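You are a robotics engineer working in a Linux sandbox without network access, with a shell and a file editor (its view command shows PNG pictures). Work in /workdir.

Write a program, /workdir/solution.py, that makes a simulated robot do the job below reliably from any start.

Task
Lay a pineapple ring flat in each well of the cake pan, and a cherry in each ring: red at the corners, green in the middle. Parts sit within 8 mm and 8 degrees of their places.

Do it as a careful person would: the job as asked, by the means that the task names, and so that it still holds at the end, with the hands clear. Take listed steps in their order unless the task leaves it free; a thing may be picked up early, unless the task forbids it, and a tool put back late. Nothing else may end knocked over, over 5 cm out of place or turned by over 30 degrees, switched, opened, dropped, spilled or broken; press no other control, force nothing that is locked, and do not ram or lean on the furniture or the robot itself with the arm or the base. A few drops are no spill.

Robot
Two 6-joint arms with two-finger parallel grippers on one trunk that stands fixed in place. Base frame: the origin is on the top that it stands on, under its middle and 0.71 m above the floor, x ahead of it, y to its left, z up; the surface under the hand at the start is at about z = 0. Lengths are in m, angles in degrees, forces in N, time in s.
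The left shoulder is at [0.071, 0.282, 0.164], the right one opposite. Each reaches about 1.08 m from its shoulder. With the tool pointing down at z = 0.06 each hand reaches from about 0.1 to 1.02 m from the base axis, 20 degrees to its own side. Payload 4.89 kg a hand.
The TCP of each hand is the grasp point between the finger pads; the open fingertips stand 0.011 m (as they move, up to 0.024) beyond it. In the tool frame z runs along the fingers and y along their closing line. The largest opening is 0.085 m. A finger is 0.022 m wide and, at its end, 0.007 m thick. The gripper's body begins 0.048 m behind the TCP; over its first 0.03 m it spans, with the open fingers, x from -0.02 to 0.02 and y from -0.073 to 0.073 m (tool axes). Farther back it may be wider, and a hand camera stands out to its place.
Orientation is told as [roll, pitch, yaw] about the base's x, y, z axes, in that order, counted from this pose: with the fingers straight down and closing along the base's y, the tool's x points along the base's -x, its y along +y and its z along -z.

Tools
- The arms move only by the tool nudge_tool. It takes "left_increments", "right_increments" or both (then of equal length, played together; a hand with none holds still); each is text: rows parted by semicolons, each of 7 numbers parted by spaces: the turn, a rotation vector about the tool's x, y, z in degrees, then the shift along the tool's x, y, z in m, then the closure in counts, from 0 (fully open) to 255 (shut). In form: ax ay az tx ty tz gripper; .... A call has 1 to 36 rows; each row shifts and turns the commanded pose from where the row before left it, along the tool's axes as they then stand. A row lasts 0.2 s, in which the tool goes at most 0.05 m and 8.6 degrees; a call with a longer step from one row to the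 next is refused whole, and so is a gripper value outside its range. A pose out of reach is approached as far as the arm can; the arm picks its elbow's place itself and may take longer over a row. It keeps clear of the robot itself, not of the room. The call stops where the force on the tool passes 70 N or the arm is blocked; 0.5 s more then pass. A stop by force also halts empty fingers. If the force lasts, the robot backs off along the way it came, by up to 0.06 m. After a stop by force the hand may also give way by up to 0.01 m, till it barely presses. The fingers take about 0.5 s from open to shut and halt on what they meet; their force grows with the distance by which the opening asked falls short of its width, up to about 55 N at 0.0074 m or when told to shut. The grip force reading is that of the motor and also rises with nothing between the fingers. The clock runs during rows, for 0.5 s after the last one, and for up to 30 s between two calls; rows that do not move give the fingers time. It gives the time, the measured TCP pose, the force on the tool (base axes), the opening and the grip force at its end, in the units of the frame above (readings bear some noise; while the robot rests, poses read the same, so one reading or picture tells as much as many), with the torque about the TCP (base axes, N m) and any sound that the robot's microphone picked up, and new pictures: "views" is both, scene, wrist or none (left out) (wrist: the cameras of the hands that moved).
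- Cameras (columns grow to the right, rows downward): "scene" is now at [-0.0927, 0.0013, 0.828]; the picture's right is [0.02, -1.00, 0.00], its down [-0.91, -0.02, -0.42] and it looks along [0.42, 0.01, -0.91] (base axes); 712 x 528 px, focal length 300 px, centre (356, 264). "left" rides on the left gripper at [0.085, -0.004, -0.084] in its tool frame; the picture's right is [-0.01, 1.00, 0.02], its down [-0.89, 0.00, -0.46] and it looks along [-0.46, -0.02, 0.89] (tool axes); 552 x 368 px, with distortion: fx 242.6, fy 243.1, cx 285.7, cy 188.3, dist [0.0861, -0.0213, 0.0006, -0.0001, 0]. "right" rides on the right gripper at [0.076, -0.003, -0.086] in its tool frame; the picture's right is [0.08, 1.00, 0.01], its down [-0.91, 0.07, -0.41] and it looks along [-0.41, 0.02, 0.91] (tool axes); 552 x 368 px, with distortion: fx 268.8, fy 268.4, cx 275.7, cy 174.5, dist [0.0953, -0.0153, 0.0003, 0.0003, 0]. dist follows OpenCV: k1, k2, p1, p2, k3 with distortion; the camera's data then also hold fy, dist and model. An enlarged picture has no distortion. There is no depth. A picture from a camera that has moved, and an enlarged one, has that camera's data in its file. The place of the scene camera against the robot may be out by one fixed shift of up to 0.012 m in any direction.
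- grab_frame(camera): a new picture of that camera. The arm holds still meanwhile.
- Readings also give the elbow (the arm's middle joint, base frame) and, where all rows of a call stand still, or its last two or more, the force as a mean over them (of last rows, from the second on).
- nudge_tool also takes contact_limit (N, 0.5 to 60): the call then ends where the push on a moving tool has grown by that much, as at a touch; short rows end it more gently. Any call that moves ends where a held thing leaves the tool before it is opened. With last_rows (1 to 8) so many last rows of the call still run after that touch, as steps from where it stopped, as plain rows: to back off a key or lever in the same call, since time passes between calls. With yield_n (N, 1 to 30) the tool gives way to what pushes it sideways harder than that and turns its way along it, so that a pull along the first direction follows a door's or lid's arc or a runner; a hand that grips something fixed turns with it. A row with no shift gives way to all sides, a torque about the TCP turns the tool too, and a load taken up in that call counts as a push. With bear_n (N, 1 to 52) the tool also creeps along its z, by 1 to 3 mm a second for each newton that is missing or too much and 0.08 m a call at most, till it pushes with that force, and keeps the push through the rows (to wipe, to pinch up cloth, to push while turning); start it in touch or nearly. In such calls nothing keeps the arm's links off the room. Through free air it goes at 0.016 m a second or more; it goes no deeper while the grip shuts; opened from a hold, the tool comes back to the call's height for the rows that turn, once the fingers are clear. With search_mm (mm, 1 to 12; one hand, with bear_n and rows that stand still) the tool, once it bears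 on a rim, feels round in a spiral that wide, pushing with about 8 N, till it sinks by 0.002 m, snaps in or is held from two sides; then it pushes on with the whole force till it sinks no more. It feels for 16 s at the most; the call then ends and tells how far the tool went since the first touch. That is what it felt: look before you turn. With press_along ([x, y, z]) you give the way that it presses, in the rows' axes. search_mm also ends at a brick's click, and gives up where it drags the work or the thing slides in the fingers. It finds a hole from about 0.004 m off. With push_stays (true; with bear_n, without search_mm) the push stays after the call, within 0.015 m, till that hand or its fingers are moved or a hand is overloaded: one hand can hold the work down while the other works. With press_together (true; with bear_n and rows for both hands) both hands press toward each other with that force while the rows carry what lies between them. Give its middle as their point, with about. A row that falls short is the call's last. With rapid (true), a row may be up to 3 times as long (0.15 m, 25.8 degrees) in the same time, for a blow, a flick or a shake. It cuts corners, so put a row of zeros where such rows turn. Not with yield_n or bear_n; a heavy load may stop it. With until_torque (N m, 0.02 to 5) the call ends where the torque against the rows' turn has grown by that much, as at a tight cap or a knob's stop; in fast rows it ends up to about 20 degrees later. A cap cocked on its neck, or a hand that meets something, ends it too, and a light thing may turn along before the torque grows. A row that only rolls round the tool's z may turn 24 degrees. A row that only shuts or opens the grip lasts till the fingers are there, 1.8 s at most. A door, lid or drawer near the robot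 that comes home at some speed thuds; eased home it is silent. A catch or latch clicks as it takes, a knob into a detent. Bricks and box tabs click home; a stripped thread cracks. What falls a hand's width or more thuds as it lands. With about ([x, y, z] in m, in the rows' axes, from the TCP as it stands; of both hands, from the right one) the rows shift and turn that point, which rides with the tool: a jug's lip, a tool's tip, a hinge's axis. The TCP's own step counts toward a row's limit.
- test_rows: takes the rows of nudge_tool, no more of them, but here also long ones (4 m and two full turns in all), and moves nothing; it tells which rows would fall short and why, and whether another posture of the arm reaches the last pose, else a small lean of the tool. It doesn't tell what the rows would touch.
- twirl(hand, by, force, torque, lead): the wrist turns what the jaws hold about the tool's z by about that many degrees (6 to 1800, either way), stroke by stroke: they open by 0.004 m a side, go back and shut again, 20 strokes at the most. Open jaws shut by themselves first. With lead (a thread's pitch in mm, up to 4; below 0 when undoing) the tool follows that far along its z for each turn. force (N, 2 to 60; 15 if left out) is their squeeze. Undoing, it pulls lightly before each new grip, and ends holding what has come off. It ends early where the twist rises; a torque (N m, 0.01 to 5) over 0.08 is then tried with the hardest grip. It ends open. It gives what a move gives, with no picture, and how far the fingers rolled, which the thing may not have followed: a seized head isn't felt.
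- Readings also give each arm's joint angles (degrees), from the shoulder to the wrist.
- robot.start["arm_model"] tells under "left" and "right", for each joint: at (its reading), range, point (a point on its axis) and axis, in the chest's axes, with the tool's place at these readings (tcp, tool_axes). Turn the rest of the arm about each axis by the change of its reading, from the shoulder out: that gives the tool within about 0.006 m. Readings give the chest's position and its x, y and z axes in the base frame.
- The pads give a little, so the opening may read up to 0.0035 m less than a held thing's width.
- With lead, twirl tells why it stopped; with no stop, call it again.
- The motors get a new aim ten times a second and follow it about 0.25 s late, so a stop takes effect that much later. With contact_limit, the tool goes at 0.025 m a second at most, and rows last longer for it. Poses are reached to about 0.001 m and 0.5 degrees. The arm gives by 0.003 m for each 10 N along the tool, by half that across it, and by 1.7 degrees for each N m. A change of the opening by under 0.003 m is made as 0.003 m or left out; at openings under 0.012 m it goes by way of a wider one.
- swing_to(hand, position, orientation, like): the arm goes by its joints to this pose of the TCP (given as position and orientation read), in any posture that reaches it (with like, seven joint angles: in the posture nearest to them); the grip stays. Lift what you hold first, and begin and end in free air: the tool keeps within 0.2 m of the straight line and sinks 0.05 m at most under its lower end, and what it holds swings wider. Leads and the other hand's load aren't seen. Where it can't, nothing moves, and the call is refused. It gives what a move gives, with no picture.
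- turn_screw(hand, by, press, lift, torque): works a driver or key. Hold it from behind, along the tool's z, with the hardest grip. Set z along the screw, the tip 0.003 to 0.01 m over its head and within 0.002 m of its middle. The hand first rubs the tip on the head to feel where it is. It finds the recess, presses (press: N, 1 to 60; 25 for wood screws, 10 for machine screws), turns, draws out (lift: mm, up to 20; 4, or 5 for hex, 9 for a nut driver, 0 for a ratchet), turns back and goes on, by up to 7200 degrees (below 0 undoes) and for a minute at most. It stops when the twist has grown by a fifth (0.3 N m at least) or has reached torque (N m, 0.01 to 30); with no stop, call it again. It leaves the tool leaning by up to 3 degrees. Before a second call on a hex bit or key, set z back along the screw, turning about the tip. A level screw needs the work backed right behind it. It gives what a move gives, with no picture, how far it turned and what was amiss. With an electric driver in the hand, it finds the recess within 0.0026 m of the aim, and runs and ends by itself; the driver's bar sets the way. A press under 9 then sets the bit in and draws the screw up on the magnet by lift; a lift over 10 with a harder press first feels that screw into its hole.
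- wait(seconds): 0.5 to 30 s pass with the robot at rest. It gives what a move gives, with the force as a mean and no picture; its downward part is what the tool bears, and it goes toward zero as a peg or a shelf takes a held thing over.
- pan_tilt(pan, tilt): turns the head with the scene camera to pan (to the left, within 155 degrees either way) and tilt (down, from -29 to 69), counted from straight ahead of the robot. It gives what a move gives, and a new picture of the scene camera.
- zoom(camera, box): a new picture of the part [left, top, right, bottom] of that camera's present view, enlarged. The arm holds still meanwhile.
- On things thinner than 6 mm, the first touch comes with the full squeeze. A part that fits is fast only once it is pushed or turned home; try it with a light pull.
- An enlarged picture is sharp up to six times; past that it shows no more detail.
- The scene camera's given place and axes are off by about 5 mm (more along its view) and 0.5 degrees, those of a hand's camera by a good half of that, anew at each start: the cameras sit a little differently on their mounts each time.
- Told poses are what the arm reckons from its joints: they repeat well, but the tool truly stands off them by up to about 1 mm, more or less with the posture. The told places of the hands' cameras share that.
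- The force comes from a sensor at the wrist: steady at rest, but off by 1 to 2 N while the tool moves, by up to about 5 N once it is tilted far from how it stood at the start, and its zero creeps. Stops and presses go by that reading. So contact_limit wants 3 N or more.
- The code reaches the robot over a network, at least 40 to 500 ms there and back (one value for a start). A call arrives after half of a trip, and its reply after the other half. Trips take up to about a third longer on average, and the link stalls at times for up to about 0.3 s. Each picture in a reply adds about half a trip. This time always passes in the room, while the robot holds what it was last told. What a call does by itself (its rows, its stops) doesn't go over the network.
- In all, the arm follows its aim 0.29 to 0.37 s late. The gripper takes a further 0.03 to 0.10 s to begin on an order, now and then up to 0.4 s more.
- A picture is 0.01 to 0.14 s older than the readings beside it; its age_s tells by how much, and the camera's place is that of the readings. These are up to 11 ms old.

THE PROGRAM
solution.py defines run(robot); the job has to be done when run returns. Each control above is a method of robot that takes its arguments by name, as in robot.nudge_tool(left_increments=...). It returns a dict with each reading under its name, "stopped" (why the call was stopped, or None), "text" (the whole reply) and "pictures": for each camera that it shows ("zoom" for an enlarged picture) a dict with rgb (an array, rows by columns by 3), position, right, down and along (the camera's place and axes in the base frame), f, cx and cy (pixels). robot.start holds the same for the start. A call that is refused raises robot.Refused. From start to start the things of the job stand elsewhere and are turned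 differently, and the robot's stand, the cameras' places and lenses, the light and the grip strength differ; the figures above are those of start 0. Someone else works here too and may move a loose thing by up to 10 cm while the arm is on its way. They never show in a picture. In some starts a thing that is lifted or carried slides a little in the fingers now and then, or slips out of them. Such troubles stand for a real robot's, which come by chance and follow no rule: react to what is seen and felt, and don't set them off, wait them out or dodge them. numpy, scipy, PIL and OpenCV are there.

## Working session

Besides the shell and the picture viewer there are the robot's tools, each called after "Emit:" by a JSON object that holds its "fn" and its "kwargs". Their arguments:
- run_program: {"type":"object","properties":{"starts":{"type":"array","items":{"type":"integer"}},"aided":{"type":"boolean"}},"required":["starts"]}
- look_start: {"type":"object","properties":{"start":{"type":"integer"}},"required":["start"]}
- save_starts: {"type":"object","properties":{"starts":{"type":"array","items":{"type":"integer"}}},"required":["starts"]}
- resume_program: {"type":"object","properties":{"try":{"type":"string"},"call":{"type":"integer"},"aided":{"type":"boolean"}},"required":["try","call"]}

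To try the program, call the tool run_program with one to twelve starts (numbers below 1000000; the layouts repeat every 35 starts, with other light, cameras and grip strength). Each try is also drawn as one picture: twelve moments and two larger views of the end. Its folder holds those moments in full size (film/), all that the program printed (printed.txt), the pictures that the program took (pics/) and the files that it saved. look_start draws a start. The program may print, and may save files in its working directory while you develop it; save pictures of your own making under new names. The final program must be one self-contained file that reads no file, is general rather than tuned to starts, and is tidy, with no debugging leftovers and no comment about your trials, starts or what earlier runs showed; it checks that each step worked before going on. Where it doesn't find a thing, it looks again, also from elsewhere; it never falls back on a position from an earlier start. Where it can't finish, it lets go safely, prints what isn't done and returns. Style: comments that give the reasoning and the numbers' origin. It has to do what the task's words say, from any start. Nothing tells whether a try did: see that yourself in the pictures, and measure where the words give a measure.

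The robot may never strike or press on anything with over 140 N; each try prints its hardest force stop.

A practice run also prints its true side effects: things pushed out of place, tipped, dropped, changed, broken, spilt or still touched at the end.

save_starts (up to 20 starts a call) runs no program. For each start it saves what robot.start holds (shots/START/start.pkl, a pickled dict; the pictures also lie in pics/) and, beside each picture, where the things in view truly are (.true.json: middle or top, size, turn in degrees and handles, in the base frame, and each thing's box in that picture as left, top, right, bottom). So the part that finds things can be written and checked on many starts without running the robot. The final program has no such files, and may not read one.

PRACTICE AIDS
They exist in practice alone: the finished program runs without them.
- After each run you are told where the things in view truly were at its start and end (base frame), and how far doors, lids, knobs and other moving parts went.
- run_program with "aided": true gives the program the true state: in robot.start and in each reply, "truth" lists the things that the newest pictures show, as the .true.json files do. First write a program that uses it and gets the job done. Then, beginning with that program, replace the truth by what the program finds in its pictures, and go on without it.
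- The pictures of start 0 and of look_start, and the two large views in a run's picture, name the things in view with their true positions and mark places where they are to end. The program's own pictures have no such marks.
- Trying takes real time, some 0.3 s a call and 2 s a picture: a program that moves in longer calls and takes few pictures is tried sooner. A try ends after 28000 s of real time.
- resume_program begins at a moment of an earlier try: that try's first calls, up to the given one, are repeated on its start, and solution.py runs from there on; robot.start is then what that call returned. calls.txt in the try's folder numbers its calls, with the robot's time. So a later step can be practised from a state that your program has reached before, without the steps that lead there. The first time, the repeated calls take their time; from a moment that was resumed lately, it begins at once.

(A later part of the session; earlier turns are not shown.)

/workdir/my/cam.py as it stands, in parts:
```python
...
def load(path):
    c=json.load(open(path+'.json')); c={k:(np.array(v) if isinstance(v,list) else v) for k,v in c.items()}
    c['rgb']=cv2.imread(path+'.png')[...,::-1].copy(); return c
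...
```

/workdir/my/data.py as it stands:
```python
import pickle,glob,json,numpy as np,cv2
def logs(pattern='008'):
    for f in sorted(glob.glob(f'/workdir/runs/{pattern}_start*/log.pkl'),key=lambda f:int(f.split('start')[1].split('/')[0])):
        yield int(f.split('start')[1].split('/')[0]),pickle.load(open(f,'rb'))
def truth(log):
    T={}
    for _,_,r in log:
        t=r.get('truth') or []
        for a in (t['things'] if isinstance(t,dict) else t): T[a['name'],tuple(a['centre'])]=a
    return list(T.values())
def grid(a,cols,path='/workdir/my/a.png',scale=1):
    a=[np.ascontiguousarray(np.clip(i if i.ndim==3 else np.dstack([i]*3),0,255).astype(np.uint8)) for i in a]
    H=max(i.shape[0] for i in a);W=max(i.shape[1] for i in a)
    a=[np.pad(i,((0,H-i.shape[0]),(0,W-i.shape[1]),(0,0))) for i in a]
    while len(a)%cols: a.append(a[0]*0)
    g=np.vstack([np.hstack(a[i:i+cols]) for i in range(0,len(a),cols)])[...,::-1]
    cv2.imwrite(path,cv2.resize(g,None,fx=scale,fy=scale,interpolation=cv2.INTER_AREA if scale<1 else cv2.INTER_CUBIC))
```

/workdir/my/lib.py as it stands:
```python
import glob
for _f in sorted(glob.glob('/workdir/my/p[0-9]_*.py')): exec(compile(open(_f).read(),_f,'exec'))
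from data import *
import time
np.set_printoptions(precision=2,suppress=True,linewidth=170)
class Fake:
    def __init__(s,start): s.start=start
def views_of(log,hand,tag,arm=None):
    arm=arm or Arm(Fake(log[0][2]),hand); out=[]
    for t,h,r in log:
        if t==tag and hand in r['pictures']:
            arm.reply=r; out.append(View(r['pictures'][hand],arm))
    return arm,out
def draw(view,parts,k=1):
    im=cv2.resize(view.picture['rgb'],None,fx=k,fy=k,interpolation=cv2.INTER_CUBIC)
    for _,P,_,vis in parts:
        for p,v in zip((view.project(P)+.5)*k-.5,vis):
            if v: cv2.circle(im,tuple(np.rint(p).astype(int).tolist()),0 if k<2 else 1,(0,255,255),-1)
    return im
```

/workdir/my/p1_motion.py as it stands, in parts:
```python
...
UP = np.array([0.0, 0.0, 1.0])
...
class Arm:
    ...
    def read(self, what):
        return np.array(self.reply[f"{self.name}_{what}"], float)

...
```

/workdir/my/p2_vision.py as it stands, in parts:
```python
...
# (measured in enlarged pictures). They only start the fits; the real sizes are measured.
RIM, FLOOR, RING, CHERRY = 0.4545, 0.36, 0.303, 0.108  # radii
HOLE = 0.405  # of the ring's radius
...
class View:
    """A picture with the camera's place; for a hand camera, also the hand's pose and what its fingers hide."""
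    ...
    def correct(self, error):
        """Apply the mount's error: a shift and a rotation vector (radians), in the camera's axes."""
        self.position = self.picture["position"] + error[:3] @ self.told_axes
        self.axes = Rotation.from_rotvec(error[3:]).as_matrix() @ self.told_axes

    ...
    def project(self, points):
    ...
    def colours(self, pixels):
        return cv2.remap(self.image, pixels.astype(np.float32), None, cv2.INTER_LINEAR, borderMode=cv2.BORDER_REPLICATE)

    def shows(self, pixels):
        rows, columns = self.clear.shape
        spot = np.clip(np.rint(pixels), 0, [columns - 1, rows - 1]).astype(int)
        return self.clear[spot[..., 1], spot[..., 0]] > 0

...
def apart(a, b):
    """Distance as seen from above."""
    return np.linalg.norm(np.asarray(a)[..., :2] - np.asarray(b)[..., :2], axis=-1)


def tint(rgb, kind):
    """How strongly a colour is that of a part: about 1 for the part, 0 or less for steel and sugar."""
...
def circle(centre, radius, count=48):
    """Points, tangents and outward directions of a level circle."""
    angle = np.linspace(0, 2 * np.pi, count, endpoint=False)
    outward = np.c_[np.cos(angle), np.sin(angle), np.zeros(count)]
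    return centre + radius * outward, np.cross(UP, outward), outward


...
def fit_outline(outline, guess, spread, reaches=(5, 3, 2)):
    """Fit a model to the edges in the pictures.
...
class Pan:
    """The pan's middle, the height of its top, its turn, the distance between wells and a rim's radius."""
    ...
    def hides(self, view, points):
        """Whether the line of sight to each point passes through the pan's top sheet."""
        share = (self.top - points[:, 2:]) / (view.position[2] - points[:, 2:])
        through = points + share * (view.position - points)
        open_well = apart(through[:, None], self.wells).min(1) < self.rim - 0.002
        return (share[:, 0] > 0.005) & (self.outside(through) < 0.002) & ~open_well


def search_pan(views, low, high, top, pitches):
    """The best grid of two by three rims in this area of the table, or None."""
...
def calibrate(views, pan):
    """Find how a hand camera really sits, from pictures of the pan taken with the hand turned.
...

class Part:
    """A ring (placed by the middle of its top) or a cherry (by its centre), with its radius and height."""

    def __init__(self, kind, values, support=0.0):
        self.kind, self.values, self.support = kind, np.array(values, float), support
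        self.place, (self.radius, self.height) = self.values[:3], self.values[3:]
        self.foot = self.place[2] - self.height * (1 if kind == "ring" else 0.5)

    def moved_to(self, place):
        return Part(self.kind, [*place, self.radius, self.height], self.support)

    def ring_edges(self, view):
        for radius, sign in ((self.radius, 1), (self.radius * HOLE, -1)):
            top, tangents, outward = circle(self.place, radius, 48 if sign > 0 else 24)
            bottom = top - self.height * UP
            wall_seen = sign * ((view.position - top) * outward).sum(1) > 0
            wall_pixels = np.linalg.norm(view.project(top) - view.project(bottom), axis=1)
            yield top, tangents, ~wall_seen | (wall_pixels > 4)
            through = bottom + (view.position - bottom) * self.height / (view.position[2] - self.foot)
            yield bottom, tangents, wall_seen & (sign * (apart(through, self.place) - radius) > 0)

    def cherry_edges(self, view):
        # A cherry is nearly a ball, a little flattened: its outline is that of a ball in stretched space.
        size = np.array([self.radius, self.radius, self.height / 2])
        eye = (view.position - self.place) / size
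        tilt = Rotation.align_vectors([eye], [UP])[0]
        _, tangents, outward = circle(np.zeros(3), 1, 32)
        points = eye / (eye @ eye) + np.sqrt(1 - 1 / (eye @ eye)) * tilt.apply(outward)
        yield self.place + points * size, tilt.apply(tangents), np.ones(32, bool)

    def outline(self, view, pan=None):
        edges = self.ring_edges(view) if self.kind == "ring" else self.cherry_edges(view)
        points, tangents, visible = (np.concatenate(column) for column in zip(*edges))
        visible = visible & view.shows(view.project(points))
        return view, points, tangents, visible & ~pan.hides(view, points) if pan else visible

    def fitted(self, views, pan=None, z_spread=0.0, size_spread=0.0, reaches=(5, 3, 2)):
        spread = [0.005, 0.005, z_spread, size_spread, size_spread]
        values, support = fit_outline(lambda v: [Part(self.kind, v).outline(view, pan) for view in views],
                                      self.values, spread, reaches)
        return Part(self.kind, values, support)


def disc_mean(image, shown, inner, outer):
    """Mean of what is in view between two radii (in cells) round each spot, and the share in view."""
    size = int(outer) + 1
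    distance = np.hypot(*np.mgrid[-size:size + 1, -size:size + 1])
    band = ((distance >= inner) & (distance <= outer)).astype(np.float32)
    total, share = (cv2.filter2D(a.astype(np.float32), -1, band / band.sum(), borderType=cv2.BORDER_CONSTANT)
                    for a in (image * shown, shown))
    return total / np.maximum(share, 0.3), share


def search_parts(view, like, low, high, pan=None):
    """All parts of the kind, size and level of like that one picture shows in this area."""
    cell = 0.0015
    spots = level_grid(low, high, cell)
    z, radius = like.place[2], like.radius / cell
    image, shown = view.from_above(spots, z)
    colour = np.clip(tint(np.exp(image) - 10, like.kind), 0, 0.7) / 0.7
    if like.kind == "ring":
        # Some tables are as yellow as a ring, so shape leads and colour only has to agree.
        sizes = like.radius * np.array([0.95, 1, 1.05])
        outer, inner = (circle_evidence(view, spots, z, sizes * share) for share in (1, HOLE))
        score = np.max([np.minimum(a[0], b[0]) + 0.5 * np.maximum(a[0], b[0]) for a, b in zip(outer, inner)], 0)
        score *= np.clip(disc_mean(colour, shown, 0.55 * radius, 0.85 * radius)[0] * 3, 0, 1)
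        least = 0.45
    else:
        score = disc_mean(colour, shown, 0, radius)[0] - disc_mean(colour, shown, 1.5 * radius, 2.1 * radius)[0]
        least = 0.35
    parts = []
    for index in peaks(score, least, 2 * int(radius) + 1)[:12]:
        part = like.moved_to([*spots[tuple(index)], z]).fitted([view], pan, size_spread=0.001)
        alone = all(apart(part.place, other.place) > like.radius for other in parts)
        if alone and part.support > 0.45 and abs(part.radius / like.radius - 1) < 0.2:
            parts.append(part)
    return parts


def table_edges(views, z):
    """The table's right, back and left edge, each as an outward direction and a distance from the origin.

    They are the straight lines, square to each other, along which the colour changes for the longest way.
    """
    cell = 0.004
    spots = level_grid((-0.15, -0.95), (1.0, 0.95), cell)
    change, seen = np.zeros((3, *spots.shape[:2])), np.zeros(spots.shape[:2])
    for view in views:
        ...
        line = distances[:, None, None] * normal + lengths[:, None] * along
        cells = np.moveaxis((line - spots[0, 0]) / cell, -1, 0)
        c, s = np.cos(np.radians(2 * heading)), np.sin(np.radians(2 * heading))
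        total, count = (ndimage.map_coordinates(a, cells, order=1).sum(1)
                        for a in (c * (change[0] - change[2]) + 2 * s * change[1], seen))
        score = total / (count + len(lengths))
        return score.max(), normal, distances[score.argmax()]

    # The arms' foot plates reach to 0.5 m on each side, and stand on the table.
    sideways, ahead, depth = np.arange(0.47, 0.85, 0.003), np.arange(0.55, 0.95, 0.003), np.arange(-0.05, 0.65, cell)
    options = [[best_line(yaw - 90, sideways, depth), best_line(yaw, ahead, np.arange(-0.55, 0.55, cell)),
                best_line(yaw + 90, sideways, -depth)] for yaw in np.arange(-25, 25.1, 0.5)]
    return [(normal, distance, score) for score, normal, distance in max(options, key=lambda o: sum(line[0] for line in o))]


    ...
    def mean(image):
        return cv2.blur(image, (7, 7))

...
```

```bash
cd /workdir/my
python3 - <<'EOF'
s=open('p2_vision.py').read()
a=s.index('class Part:'); b=s.index('def disc_mean')
s=s[:a]+'''class Part:
    """A ring or a cherry: its middle, radius and height, and its tilt as a rotation vector (radians)."""

    def __init__(self, kind, values, support=0.0):
        self.kind, self.values, self.support = kind, np.r_[values, 0.0, 0.0][:7], support
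        self.place, (self.radius, self.height) = self.values[:3], self.values[3:5]
        self.axes = cv2.Rodrigues(np.r_[self.values[5:], 0])[0]
        self.tilt = np.degrees(np.hypot(*self.values[5:]))
        self.is_ring = kind == "ring"
        self.foot, self.top = self.place[2] - self.height / 2, self.place[2] + self.height / 2

    def moved_to(self, place):
        return Part(self.kind, [*place, self.radius, self.height], self.support)

    def ring_edges(self, eye):
        for radius, sign in ((self.radius, 1), (self.radius * HOLE, -1)):
            top, tangents, outward = circle(UP * self.height / 2, radius, 48 if sign > 0 else 24)
            bottom = top - self.height * UP
            sight = eye - top
            wall_seen = sign * (sight * outward).sum(1) > 0
            # Where a wall is seen under less than 0.015 rad (4 pixels), its two edges blur into one.
            wall_angle = self.height * apart(eye, top) / (sight * sight).sum(1)
            yield top, tangents, ~wall_seen | (wall_angle > 0.015)
            through = bottom + (eye - bottom) * self.height / (eye[2] + self.height / 2)
            yield bottom, tangents, wall_seen & (sign * (apart(through, UP) - radius) > 0)

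    def cherry_edges(self, eye):
        # A cherry is nearly a ball, a little flattened: its outline is that of a ball in stretched space.
        size = np.array([self.radius, self.radius, self.height / 2])
        eye = eye / size
        facing = Rotation.from_euler("ZY", [np.arctan2(eye[1], eye[0]), np.arctan2(apart(eye, UP), eye[2])])
        _, tangents, outward = circle(np.zeros(3), 1, 32)
        points = eye / (eye @ eye) + np.sqrt(max(1 - 1 / (eye @ eye), 0)) * facing.apply(outward)
        yield points * size, facing.apply(tangents), np.ones(32, bool)

    def outline(self, view, pan=None):
        eye = (view.position - self.place) @ self.axes
        edges = self.ring_edges(eye) if self.is_ring else self.cherry_edges(eye)
        points, tangents, visible = (np.concatenate(column) for column in zip(*edges))
        points, tangents = self.place + points @ self.axes.T, tangents @ self.axes.T
        visible = visible & view.shows(view.project(points))
        return view, points, tangents, visible & ~pan.hides(view, points) if pan else visible

    def fitted(self, views, pan=None, z=0.0, size=0.0, tilt=0.0, reaches=(5, 3, 2)):
        """Fit to the pictures; z, size and tilt say how far those may stray."""
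        spread = [0.005, 0.005, z, size, size] + [np.radians(tilt) * self.is_ring] * 2
        values, support = fit_outline(lambda v: [Part(self.kind, v).outline(view, pan) for view in views],
                                      self.values, spread, reaches)
        return Part(self.kind, values, support)

    def coloured_share(self, view):
        """How much of the part's face has its colour in this picture."""
        middle = UP * self.height / 2 * self.is_ring
        points = np.concatenate([circle(middle, self.radius * share, 16)[0] for share in (0.55, 0.7)])
        pixels = view.project(self.place + points @ self.axes.T)
        shown = view.shows(pixels)
        return (shown & (tint(view.colours(pixels[None])[0], self.kind) > 0.15)).sum() / max(shown.sum(), 8)


'''+s[b:]
s=s.replace('''    z, radius = like.place[2], like.radius / cell
''','''    z, radius = like.top if like.is_ring else like.place[2], like.radius / cell
''').replace('''    if like.kind == "ring":
        # Some''','''    if like.is_ring:
        # Some''').replace('''[:12]:
        part = like.moved_to([*spots[tuple(index)], z]).fitted([view], pan, size_spread=0.001)''','''[:16]:
        part = like.moved_to([*spots[tuple(index)], like.place[2]]).fitted([view], pan, size=0.001)''')
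s=s.replace('''def table_edges(''','''def gather_parts(views, like, low, high, pan):
    """The parts that two or more pictures agree on, lying anywhere from the table up to the pan's top."""
    sightings = [(view, part) for view in views for part in search_parts(view, like, low, high, pan)]
    heights = like.place[2] + np.arange(-0.01, 0.042, 0.002)[:, None]
    parts = []
    while len(sightings) > 1:
        rays = np.array([view.position + (part.place - view.position) * (heights - view.position[2])
                         / (part.place[2] - view.position[2]) for view, part in sightings])
        misses = apart(rays[:, None], rays[None])
        votes = np.exp(-(misses / 0.004) ** 2).sum(1)
        best, level = np.unravel_index(votes.argmax(), votes.shape)
        agree = misses[best, :, level] < 0.006
        witnesses = [view for (view, _), agrees in zip(sightings, agree) if agrees]
        sightings = [sighting for sighting, agrees in zip(sightings, agree) if not agrees]
        if len(witnesses) < 2:
            break
        part = like.moved_to(rays[best, level]).fitted(witnesses, pan, z=0.005, size=0.001)
        alone = all(np.linalg.norm(part.place - other.place) > 0.7 * like.height for _, other in parts)
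        if alone and part.support > 0.4 and abs(part.radius / like.radius - 1) < 0.15:
            parts.append((len(witnesses) * part.support, part))
    return [part for _, part in sorted(parts, key=lambda pair: -pair[0])]


def table_edges(''').replace("np.arange(0.47, 0.85, 0.003)","np.arange(0.43, 0.85, 0.003)").replace("    # The arms' foot plates reach to 0.5 m on each side, and stand on the table.\n","    # The arms stand on the table, 0.42 m to each side.\n")
open('p2_vision.py','w').write(s)
EOF
cat > t5.py <<'EOF'
from lib import *
import sys
for s,log in logs():
    T=truth(log); tp=[t for t in T if 'pan' in t['name']][0]; true=np.r_[tp['centre'][:2],tp['foot_top_z'][1]]
    VV=[]
    for h in ('left','right'):
        arm,V=views_of(log,h,'survey'); _,C=views_of(log,h,'cal',arm)
        p=search_pan(V,(0.02,-0.42),(0.65,0.42),0.028,np.arange(0.078,0.117,0.003))
        q,sup=p.fitted(V,[.01,.01,.02,3,.005,.003])
        e,pan,sup=calibrate(C,q)
        for v in V+C: v.correct(e)
        VV+=V
    t0=time.time()
    for kind,name in (('ring','pineapple ring'),('red','red cherry'),('green','green cherry')):
        TT=[t for t in T if t['name']==name]; P=np.array([t['centre'] for t in TT])
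        like=Part(kind,[0,0,pan.top-.023,RING*pan.pitch,.013] if kind=='ring' else [0,0,pan.top-.02,CHERRY*pan.pitch,.019])
        G=gather_parts(VV,like,(-.05,-.7),(.8,.7),pan)
        ok=[apart(P,a.place).min()<.006 for a in G]
        E=np.array([np.r_[a.place-P[apart(P,a.place).argmin()],2*a.radius-np.mean(TT[0]['size'][:2]),a.height-TT[0]['size'][2]] for a,o in zip(G,ok) if o])*1e3
        print(s,kind,''.join('+' if o else 'x' for o in ok),len(P),'mean',E.mean(0).round(1),'sd',E.std(0).round(1),[(a.place.round(2),round(a.support,2)) for a,o in zip(G,ok) if not o])
    print('t %.1f'%(time.time()-t0),[(round(float(d),3),round(float(sc),2)) for n,d,sc in table_edges(VV+[View(log[2][2]['pictures']['scene'])],-0.004)])
EOF
python3 t5.py
```

```text
0 ring ++++++ 6 mean [ 1.1  0.3  3.1  0.7 -6.5] sd [0.3 0.4 2.  0.7 3.7] []
0 red ++++ 4 mean [ 0.7  0.7 -0.6 -1.1  2.1] sd [0.4 0.1 0.1 0.2 0.2] []
0 green ++ 2 mean [ 0.9  0.3 -0.9 -0.7  1.9] sd [0.2 0.3 0.1 0.1 0.1] []
t 9.9 [(0.565, 0.4), (0.685, 0.24), (0.565, 0.41)]
2 ring ++++++xx 6 mean [ 0.7  0.   1.3  1.1 -5.5] sd [0.4 0.3 2.4 0.8 4.5] [(array([ 0.43, -0.18,  0.05]), np.float64(0.47)), (array([0.63, 0.26, 0.02]), np.float64(0.46))]
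2 red ++++ 4 mean [ 1.1  0.1  0.9 -1.5  1.3] sd [0.3 0.3 0.6 0.1 0.2] []
2 green ++ 2 mean [ 1.   0.   1.  -1.1  1. ] sd [0.1 0.  0.5 0.1 0.2] []
t 13.6 [(0.562, 0.52), (0.64, 0.31), (0.511, 0.57)]
3 ring ++++++x 6 mean [ 0.5  0.7  1.9  0.8 -3.5] sd [2.3 0.7 1.2 0.7 3.3] [(array([ 0.35, -0.03, -0.01]), np.float64(0.48))]
3 red ++++ 4 mean [ 1.3  0.9  0.7 -2.1  2.1] sd [0.1 0.5 1.2 0.2 0. ] []
3 green ++ 2 mean [ 1.5  0.2 -2.5 -2.2  2.2] sd [0.4 0.  1.5 0.1 0.2] []
t 12.7 [(0.607, 0.31), (0.634, 0.18), (0.463, 0.33)]
7 ring ++++++ 6 mean [-0.1 -0.   3.3  0.4 -5.7] sd [0.8 1.8 4.6 0.3 4.1] []
7 red ++++ 4 mean [ 0.4  0.   0.5 -1.7 -1.8] sd [0.1 0.3 0.8 0.1 0.1] []
7 green ++ 2 mean [ 0.8  0.5  0.8 -1.4 -1.9] sd [0.  0.1 0.5 0.1 0.1] []
t 10.3 [(0.643, 0.53), (0.763, 0.23), (0.619, 0.49)]
9 ring ++++++xxx 6 mean [ 0.3  0.8  0.5  1.4 -6. ] sd [0.3 0.6 2.2 0.6 3.4] [(array([ 0.6 , -0.17, -0.  ]), np.float64(0.49)), (array([ 0.54, -0.1 ,  0.03]), np.float64(0.46)), (array([ 0.25, -0.3 ,  0.02]), np.float64(0.46))]
9 red ++++ 4 mean [ 0.8 -0.2 -0.5 -1.1  1.2] sd [0.3 0.5 0.3 0.1 0.4] []
9 green ++ 2 mean [ 0.4 -0.3 -0.4 -0.8  1.5] sd [0.1 0.9 0.3 0.  0.3] []
t 14.1 [(0.595, 0.23), (0.727, 0.35), (0.625, 0.57)]
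19 ring ++++++ 6 mean [ 0.8  0.   0.3  1.  -3.4] sd [0.6 0.2 2.1 0.3 3.6] []
19 red ++++ 4 mean [-0.5  0.2  0.6 -0.9 -0.8] sd [0.3 0.6 1.6 0.  0.1] []
19 green ++ 2 mean [-0.2 -0.  -0.7 -0.7 -0.4] sd [0.3 0.2 0.2 0.1 0.2] []
t 10.3 [(0.721, 0.4), (0.751, 0.26), (0.517, 0.39)]
25 ring ++++++xx 6 mean [ 0.9  0.3  2.4  1.3 -3.2] sd [0.4 0.4 1.6 0.2 3.1] [(array([0.59, 0.03, 0.04]), np.float64(0.49)), (array([ 0.63, -0.11,  0.06]), np.float64(0.49))]
25 red ++++ 4 mean [ 1.1  0.3 -1.1 -1.2  1.4] sd [0.3 0.3 0.3 0.2 0.1] []
25 green ++ 2 mean [ 1.4  0.3 -1.4 -1.   1.5] sd [0.1 0.1 0.3 0.1 0.1] []
t 11.9 [(0.721, 0.55), (0.757, 0.33), (0.493, 0.46)]
29 ring ++++++x 6 mean [ 1.1 -0.4  1.6  1.  -4.2] sd [1.3 0.4 2.9 0.5 3.9] [(array([ 0.43, -0.27,  0.04]), np.float64(0.45))]
29 red ++++ 4 mean [ 2.4 -0.8 -2.2 -1.7  1.4] sd [0.2 0.4 0.2 0.2 0.2] []
29 green ++ 2 mean [ 2.8 -0.6 -2.3 -1.3  1.7] sd [0.  0.3 0.  0.1 0. ] []
t 11.3 [(0.616, 0.65), (0.703, 0.29), (0.469, 0.5)]
```

```bash
cd /workdir/my; python3 - <<'EOF'
s=open('p2_vision.py').read()
s=s.replace("spread = [0.005, 0.005, z, size, size]","spread = [0.005, 0.005, z, radius, 0]").replace("z=0.0, size=0.0, tilt","z=0.0, radius=0.0, tilt").replace("z, size and tilt say","z, radius and tilt say").replace("size=0.001","radius=0.001")
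s=s.replace('''            # Where a wall is seen under less than 0.015 rad (4 pixels), its two edges blur into one.''','''            # A wall's upper edge is faint; within 0.03 rad (8 pixels) of the lower one it is taken for that.''').replace("wall_angle > 0.015","wall_angle > 0.03")
open('p2_vision.py','w').write(s)
EOF
cat > t6.py <<'EOF'
from lib import *
import os
if not os.path.exists('cal.pkl'):
    D={}
    for s,log in logs():
        for h in ('left','right'):
            arm,V=views_of(log,h,'survey'); _,C=views_of(log,h,'cal',arm)
            p=search_pan(V,(0.02,-0.42),(0.65,0.42),0.028,np.arange(0.078,0.117,0.003))
            q,sup=p.fitted(V,[.01,.01,.02,3,.005,.003])
            e,pan,sup=calibrate(C,q); D[s,h]=e,pan.values
    pickle.dump(D,open('cal.pkl','wb'))
D=pickle.load(open('cal.pkl','rb'))
for s,log in logs():
    T=truth(log); VV=[]
    for h in ('left','right'):
        arm,V=views_of(log,h,'survey'); e,pv=D[s,h]; pan=Pan(pv)
        for v in V: v.correct(e)
        VV+=V
    for kind,name in (('ring','pineapple ring'),('red','red cherry')):
        TT=[t for t in T if t['name']==name]; P=np.array([t['centre'] for t in TT])
        like=Part(kind,[0,0,pan.top-.023,RING*pan.pitch,.0134] if kind=='ring' else [0,0,pan.top-.02,CHERRY*pan.pitch,.0195])
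        G=gather_parts(VV,like,(-.05,-.7),(.8,.7),pan)
        ok=[apart(P,a.place).min()<.006 for a in G]
        E=np.array([np.r_[a.place-P[apart(P,a.place).argmin()],2*a.radius-np.mean(TT[0]['size'][:2])] for a,o in zip(G,ok) if o])*1e3
        print(s,kind,' '.join(('+' if o else 'x')+'%.2f'%a.support for a,o in zip(G,ok)),'mean',E.mean(0).round(1),'sd',E.std(0).round(1),'ratio dia err %.1f'%(1e3*(2*like.radius-np.mean(TT[0]['size'][:2]))))
EOF
python3 t6.py
```

```text
0 ring +0.78 +0.84 +0.78 +0.72 +0.85 +0.82 mean [ 1.1  0.3 -0.2  0.4] sd [0.3 0.5 0.7 0.8] ratio dia err 1.0
0 red +1.00 +1.00 +0.98 +1.00 mean [ 0.7  0.8 -0.6 -1. ] sd [0.4 0.1 0.1 0.2] ratio dia err 0.5
2 ring +0.90 +0.89 +0.74 +0.94 +0.82 +0.94 x0.43 mean [ 0.8 -0.  -1.2  0.7] sd [0.4 0.3 0.5 0.8] ratio dia err 0.8
2 red +1.00 +1.00 +1.00 +0.99 mean [ 1.1  0.1  0.9 -1.6] sd [0.3 0.3 0.6 0.1] ratio dia err 0.1
3 ring +0.63 +0.70 +0.66 +0.61 +0.59 +0.73 x0.48 mean [1.5 0.4 0.6 0.3] sd [1.9 0.5 1.4 0.7] ratio dia err 1.4
3 red +0.99 +1.00 +0.96 +1.00 mean [ 1.3  0.9  0.7 -2.1] sd [0.1 0.5 1.2 0.2] ratio dia err -0.0
7 ring +0.69 +0.66 +0.84 +0.82 +0.61 x0.61 mean [-0.3  0.4  0.4 -0.1] sd [0.7 1.6 4.  0.9] ratio dia err 1.0
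7 red +0.93 +1.00 +1.00 +1.00 mean [ 0.4  0.   0.5 -1.7] sd [0.1 0.3 0.8 0.1] ratio dia err -0.0
9 ring +0.65 +0.84 +0.77 +0.75 +0.76 +0.90 x0.46 x0.48 x0.46 x0.42 mean [ 0.3  1.  -3.1  1.3] sd [0.4 0.9 1.9 0.4] ratio dia err 0.8
9 red +0.97 +1.00 +1.00 +0.97 mean [ 0.8 -0.2 -0.6 -1.1] sd [0.3 0.6 0.4 0.1] ratio dia err 0.2
19 ring +0.95 +0.88 +0.84 +0.83 +0.82 +0.95 mean [ 0.8  0.  -0.8  1. ] sd [0.7 0.2 1.  0.2] ratio dia err 0.8
19 red +0.97 +1.00 +1.00 +1.00 mean [-0.5  0.2  0.6 -1. ] sd [0.3 0.6 1.6 0. ] ratio dia err 0.2
25 ring +0.89 +0.77 +0.93 +0.83 +0.96 +0.95 x0.41 x0.40 mean [0.9 0.3 1.3 0.8] sd [0.4 0.4 0.5 0.2] ratio dia err 1.2
25 red +1.00 +1.00 +1.00 +1.00 mean [ 1.1  0.3 -1.1 -1.2] sd [0.3 0.3 0.4 0.2] ratio dia err 0.5
29 ring +0.74 +0.83 +0.94 +0.93 +0.81 +0.78 x0.46 x0.58 mean [ 1.4 -0.4  1.   0.6] sd [1.4 0.4 5.  0.7] ratio dia err 0.8
29 red +1.00 +1.00 +1.00 +1.00 mean [ 2.4 -0.8 -2.2 -1.7] sd [0.2 0.4 0.2 0.2] ratio dia err 0.4
```

```bash
cd /workdir/my; python3 - <<'EOF'
s=open('p2_vision.py').read()
s=s.replace("RIM, FLOOR, RING, CHERRY = 0.4545, 0.36, 0.303, 0.108","RIM, FLOOR, RING, CHERRY = 0.4545, 0.36, 0.3, 0.107")
old=s[s.index("        witnesses = [view for (view, _), agrees"):s.index("        alone = all(np.linalg.norm(part.place - other.place)")]
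s=s.replace(old,'''        witnesses = [view for (view, _), agrees in zip(sightings, agree) if agrees]
        sightings = [sighting for sighting, agrees in zip(sightings, agree) if not agrees]
        if len(witnesses) < 2:
            break
        # A ring's top and bottom edges can be mixed up, so try it a little higher and lower as well.
        steepest = min(witnesses, key=lambda view: apart(view.position, rays[best, level])).position - rays[best, level]
        guesses = [like.moved_to(rays[best, level] + steepest * shift / steepest[2]) for shift in (-0.008, 0, 0.008)]
        part = max((guess.fitted(witnesses, pan, z=0.004, radius=0.0003) for guess in guesses), key=lambda p: p.support)
''')
s=s.replace('''        if alone and part.support > 0.4 and abs(part.radius / like.radius - 1) < 0.15:
            parts.append((len''','''        if alone and part.support > 0.55 and abs(part.radius / like.radius - 1) < 0.15:
            parts.append((len''')
open('p2_vision.py','w').write(s)
EOF
sed -i "s/,('red','red cherry')):/,):/" t6.py; python3 t6.py
cat > t7.py <<'EOF'
from lib import *
D=pickle.load(open('cal.pkl','rb')); ims=[]
for s,log in logs():
    if s not in (3,7,29): continue
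    T=truth(log)
    for h in ('left','right'):
        arm,V=views_of(log,h,'survey'); e,pv=D[s,h]; pan=Pan(pv)
        like=Part('ring',[0,0,pan.top-.023,RING*pan.pitch,.0134])
        P=np.array([t['centre'] for t in T if 'ring' in t['name']])
        for v in (V[1],V[3]):
            v.correct(e); F=search_parts(v,like,(-.05,-.7),(.8,.7),pan)
            im=draw(v,[f.outline(v,pan) for f in F],3); c=np.clip((v.project(P.mean(0))*3).astype(int),200,[552*3-200,368*3-200])
            ims.append(im[c[1]-200:c[1]+200,c[0]-200:c[0]+200])
grid(ims,4)
EOF
python3 t7.py
```

```text
0 ring +0.78 +0.85 +0.80 +0.72 +0.84 +0.84 mean [ 1.1  0.3 -0.5  0.5] sd [0.4 0.5 1.3 0.5] ratio dia err 0.5
2 ring +0.91 +0.90 +0.75 +0.95 +0.82 +0.95 mean [ 0.8  0.  -1.3  0.7] sd [0.4 0.3 0.6 0.7] ratio dia err 0.3
3 ring +0.64 +0.72 +0.63 +0.62 +0.77 +0.72 mean [1.4 0.3 0.3 0.6] sd [1.9 0.5 1.4 0.5] ratio dia err 0.8
7 ring +0.70 +0.67 +0.83 +0.83 +0.59 x0.61 mean [-0.3  0.8 -0.6  0.3] sd [0.7 1.3 2.7 0.3] ratio dia err 0.4
9 ring +0.66 +0.84 +0.77 +0.76 +0.78 +0.90 mean [ 0.3  1.2 -3.3  1.1] sd [0.3 0.9 2.  0.4] ratio dia err 0.1
19 ring +0.95 +0.88 +0.84 +0.83 +0.82 +0.96 mean [ 0.8  0.1 -0.9  1. ] sd [0.7 0.2 0.9 0.1] ratio dia err 0.2
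25 ring +0.89 +0.77 +0.93 +0.83 +0.96 +0.95 mean [0.9 0.3 1.3 0.7] sd [0.4 0.4 0.5 0.2] ratio dia err 0.7
29 ring +0.73 +0.82 +0.94 +0.93 +0.82 +0.77 mean [ 1.3 -0.3  0.7  0.6] sd [1.2 0.3 4.6 0.7] ratio dia err 0.2
```

View /workdir/my/a.png

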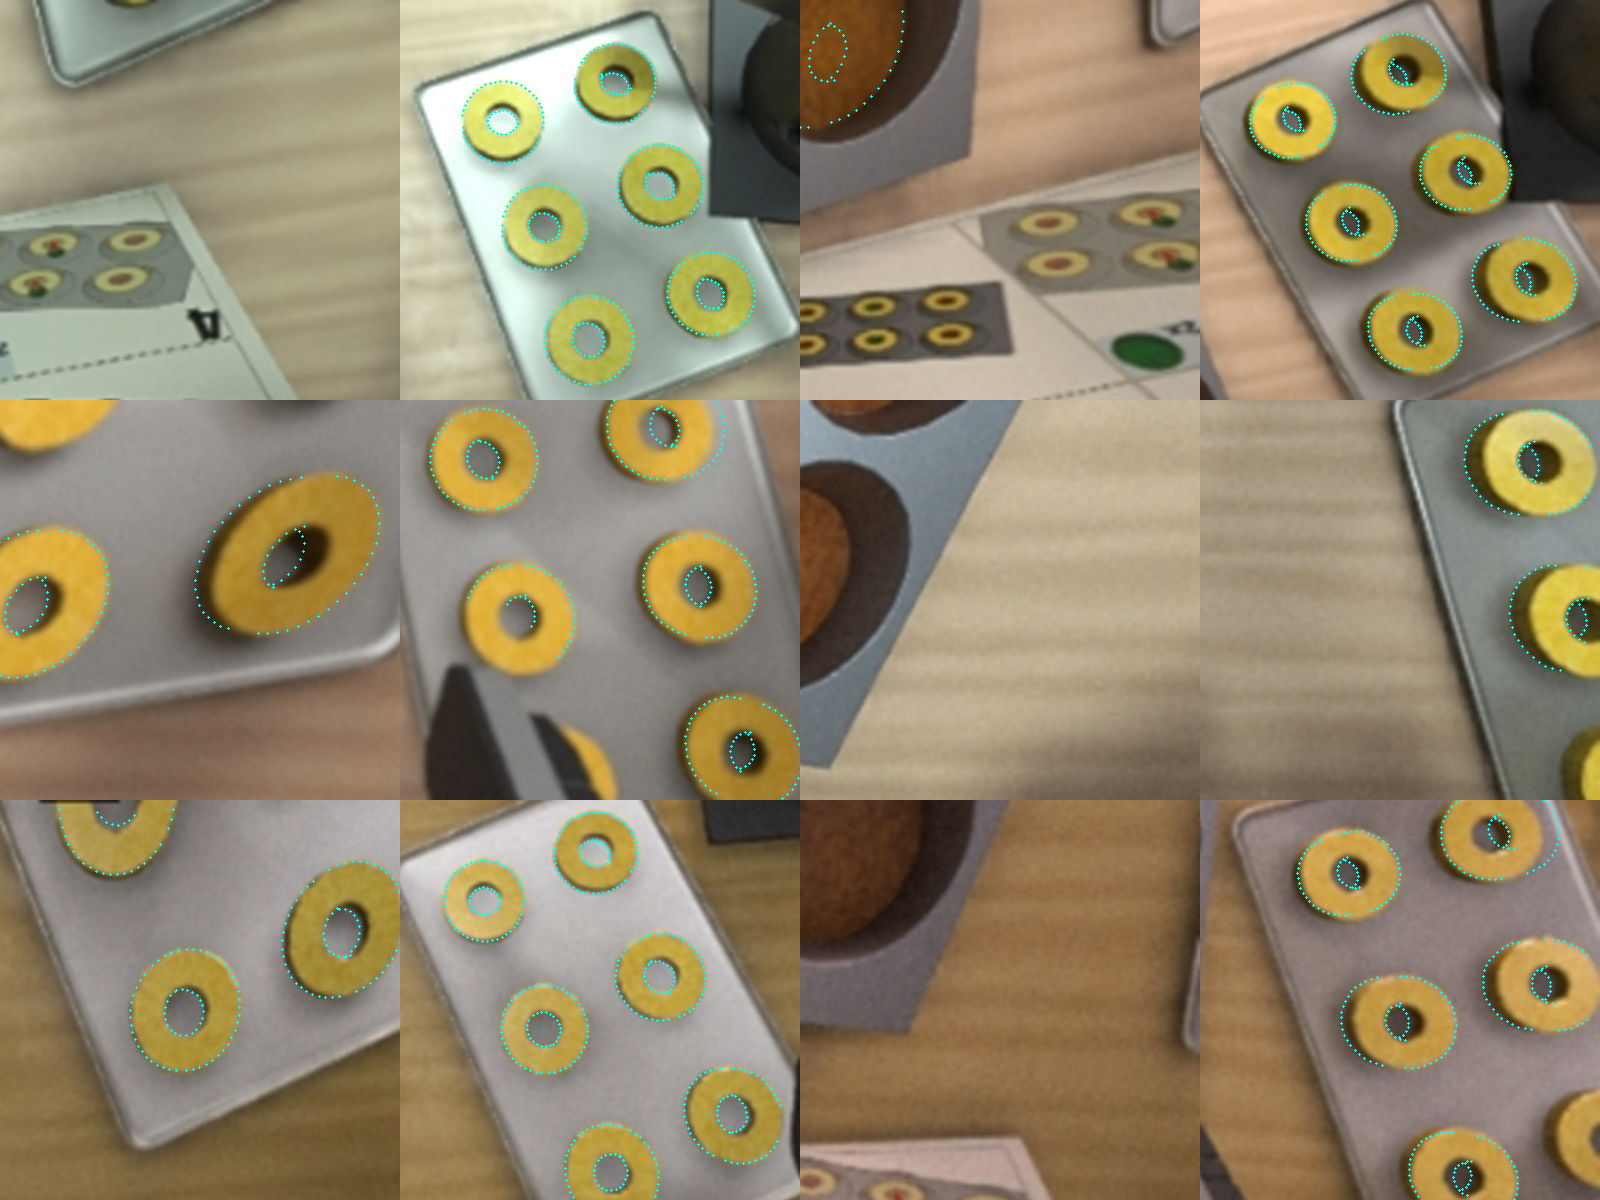

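```bash
cd /workdir/my; python3 - <<'EOF'
s=open('p2_vision.py').read()
old=s[s.index("            sight = eye - top\n"):s.index("    def cherry_edges")]
s=s.replace(old,'''            sight = eye - top
            # The angle under which the wall shows. Under 0.03 rad (8 pixels) its two edges get mixed up.
            wall = sign * self.height * (sight * outward).sum(1) / (sight * sight).sum(1)
            yield top, tangents, (wall < 0.003) | (wall > 0.03)
            through = bottom + (eye - bottom) * self.height / (eye[2] + self.height / 2)
            yield bottom, tangents, (wall > 0.03) & (sign * (apart(through, UP) - radius) > 0)

''')
old=s[s.index("        # A ring's top and bottom edges can"):s.index("        alone = all(np.linalg.norm(part.place - other.place)")]
s=s.replace(old,'''        part = like.moved_to(rays[best, level]).fitted(witnesses, pan, z=0.005, radius=0.0003)
''')
open('p2_vision.py','w').write(s)
EOF
python3 t6.py
```

```text
0 ring +1.00 +1.00 +1.00 +0.99 +1.00 +0.99 mean [ 1.1  0.2 -1.9  1.4] sd [0.3 0.4 0.7 0.1] ratio dia err 0.5
2 ring +0.95 +0.98 +0.89 +0.96 +0.91 +0.95 mean [ 0.7  0.1 -2.7  1.3] sd [0.4 0.3 0.2 0.6] ratio dia err 0.3
3 ring +0.65 +0.79 +0.74 +0.69 +0.67 +0.58 x0.59 mean [-0.4  0.7 -1.6  1.2] sd [2.  1.1 0.9 0.4] ratio dia err 0.8
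7 ring +0.92 +0.86 +0.84 +1.00 +0.76 +0.85 mean [-0.2  0.2 -0.5  0.9] sd [0.6 0.8 1.7 0.3] ratio dia err 0.4
9 ring +0.82 +0.95 +0.97 +0.93 +0.95 +0.90 mean [ 0.3  0.7 -3.7  1.7] sd [0.4 0.6 1.6 0.2] ratio dia err 0.1
19 ring +0.99 +0.97 +0.95 +0.99 +0.87 +0.91 mean [ 0.8  0.  -1.4  1.2] sd [0.7 0.3 1.  0.1] ratio dia err 0.2
25 ring +0.94 +0.93 +0.98 +0.98 +0.98 +0.97 x0.64 x0.62 x0.56 mean [0.9 0.3 0.4 1.3] sd [0.3 0.4 0.5 0.2] ratio dia err 0.7
29 ring +0.92 +0.92 +0.95 +0.97 +0.93 +0.99 x0.56 mean [ 0.7 -0.3 -3.8  1.5] sd [0.4 0.2 1.2 0.2] ratio dia err 0.2
```

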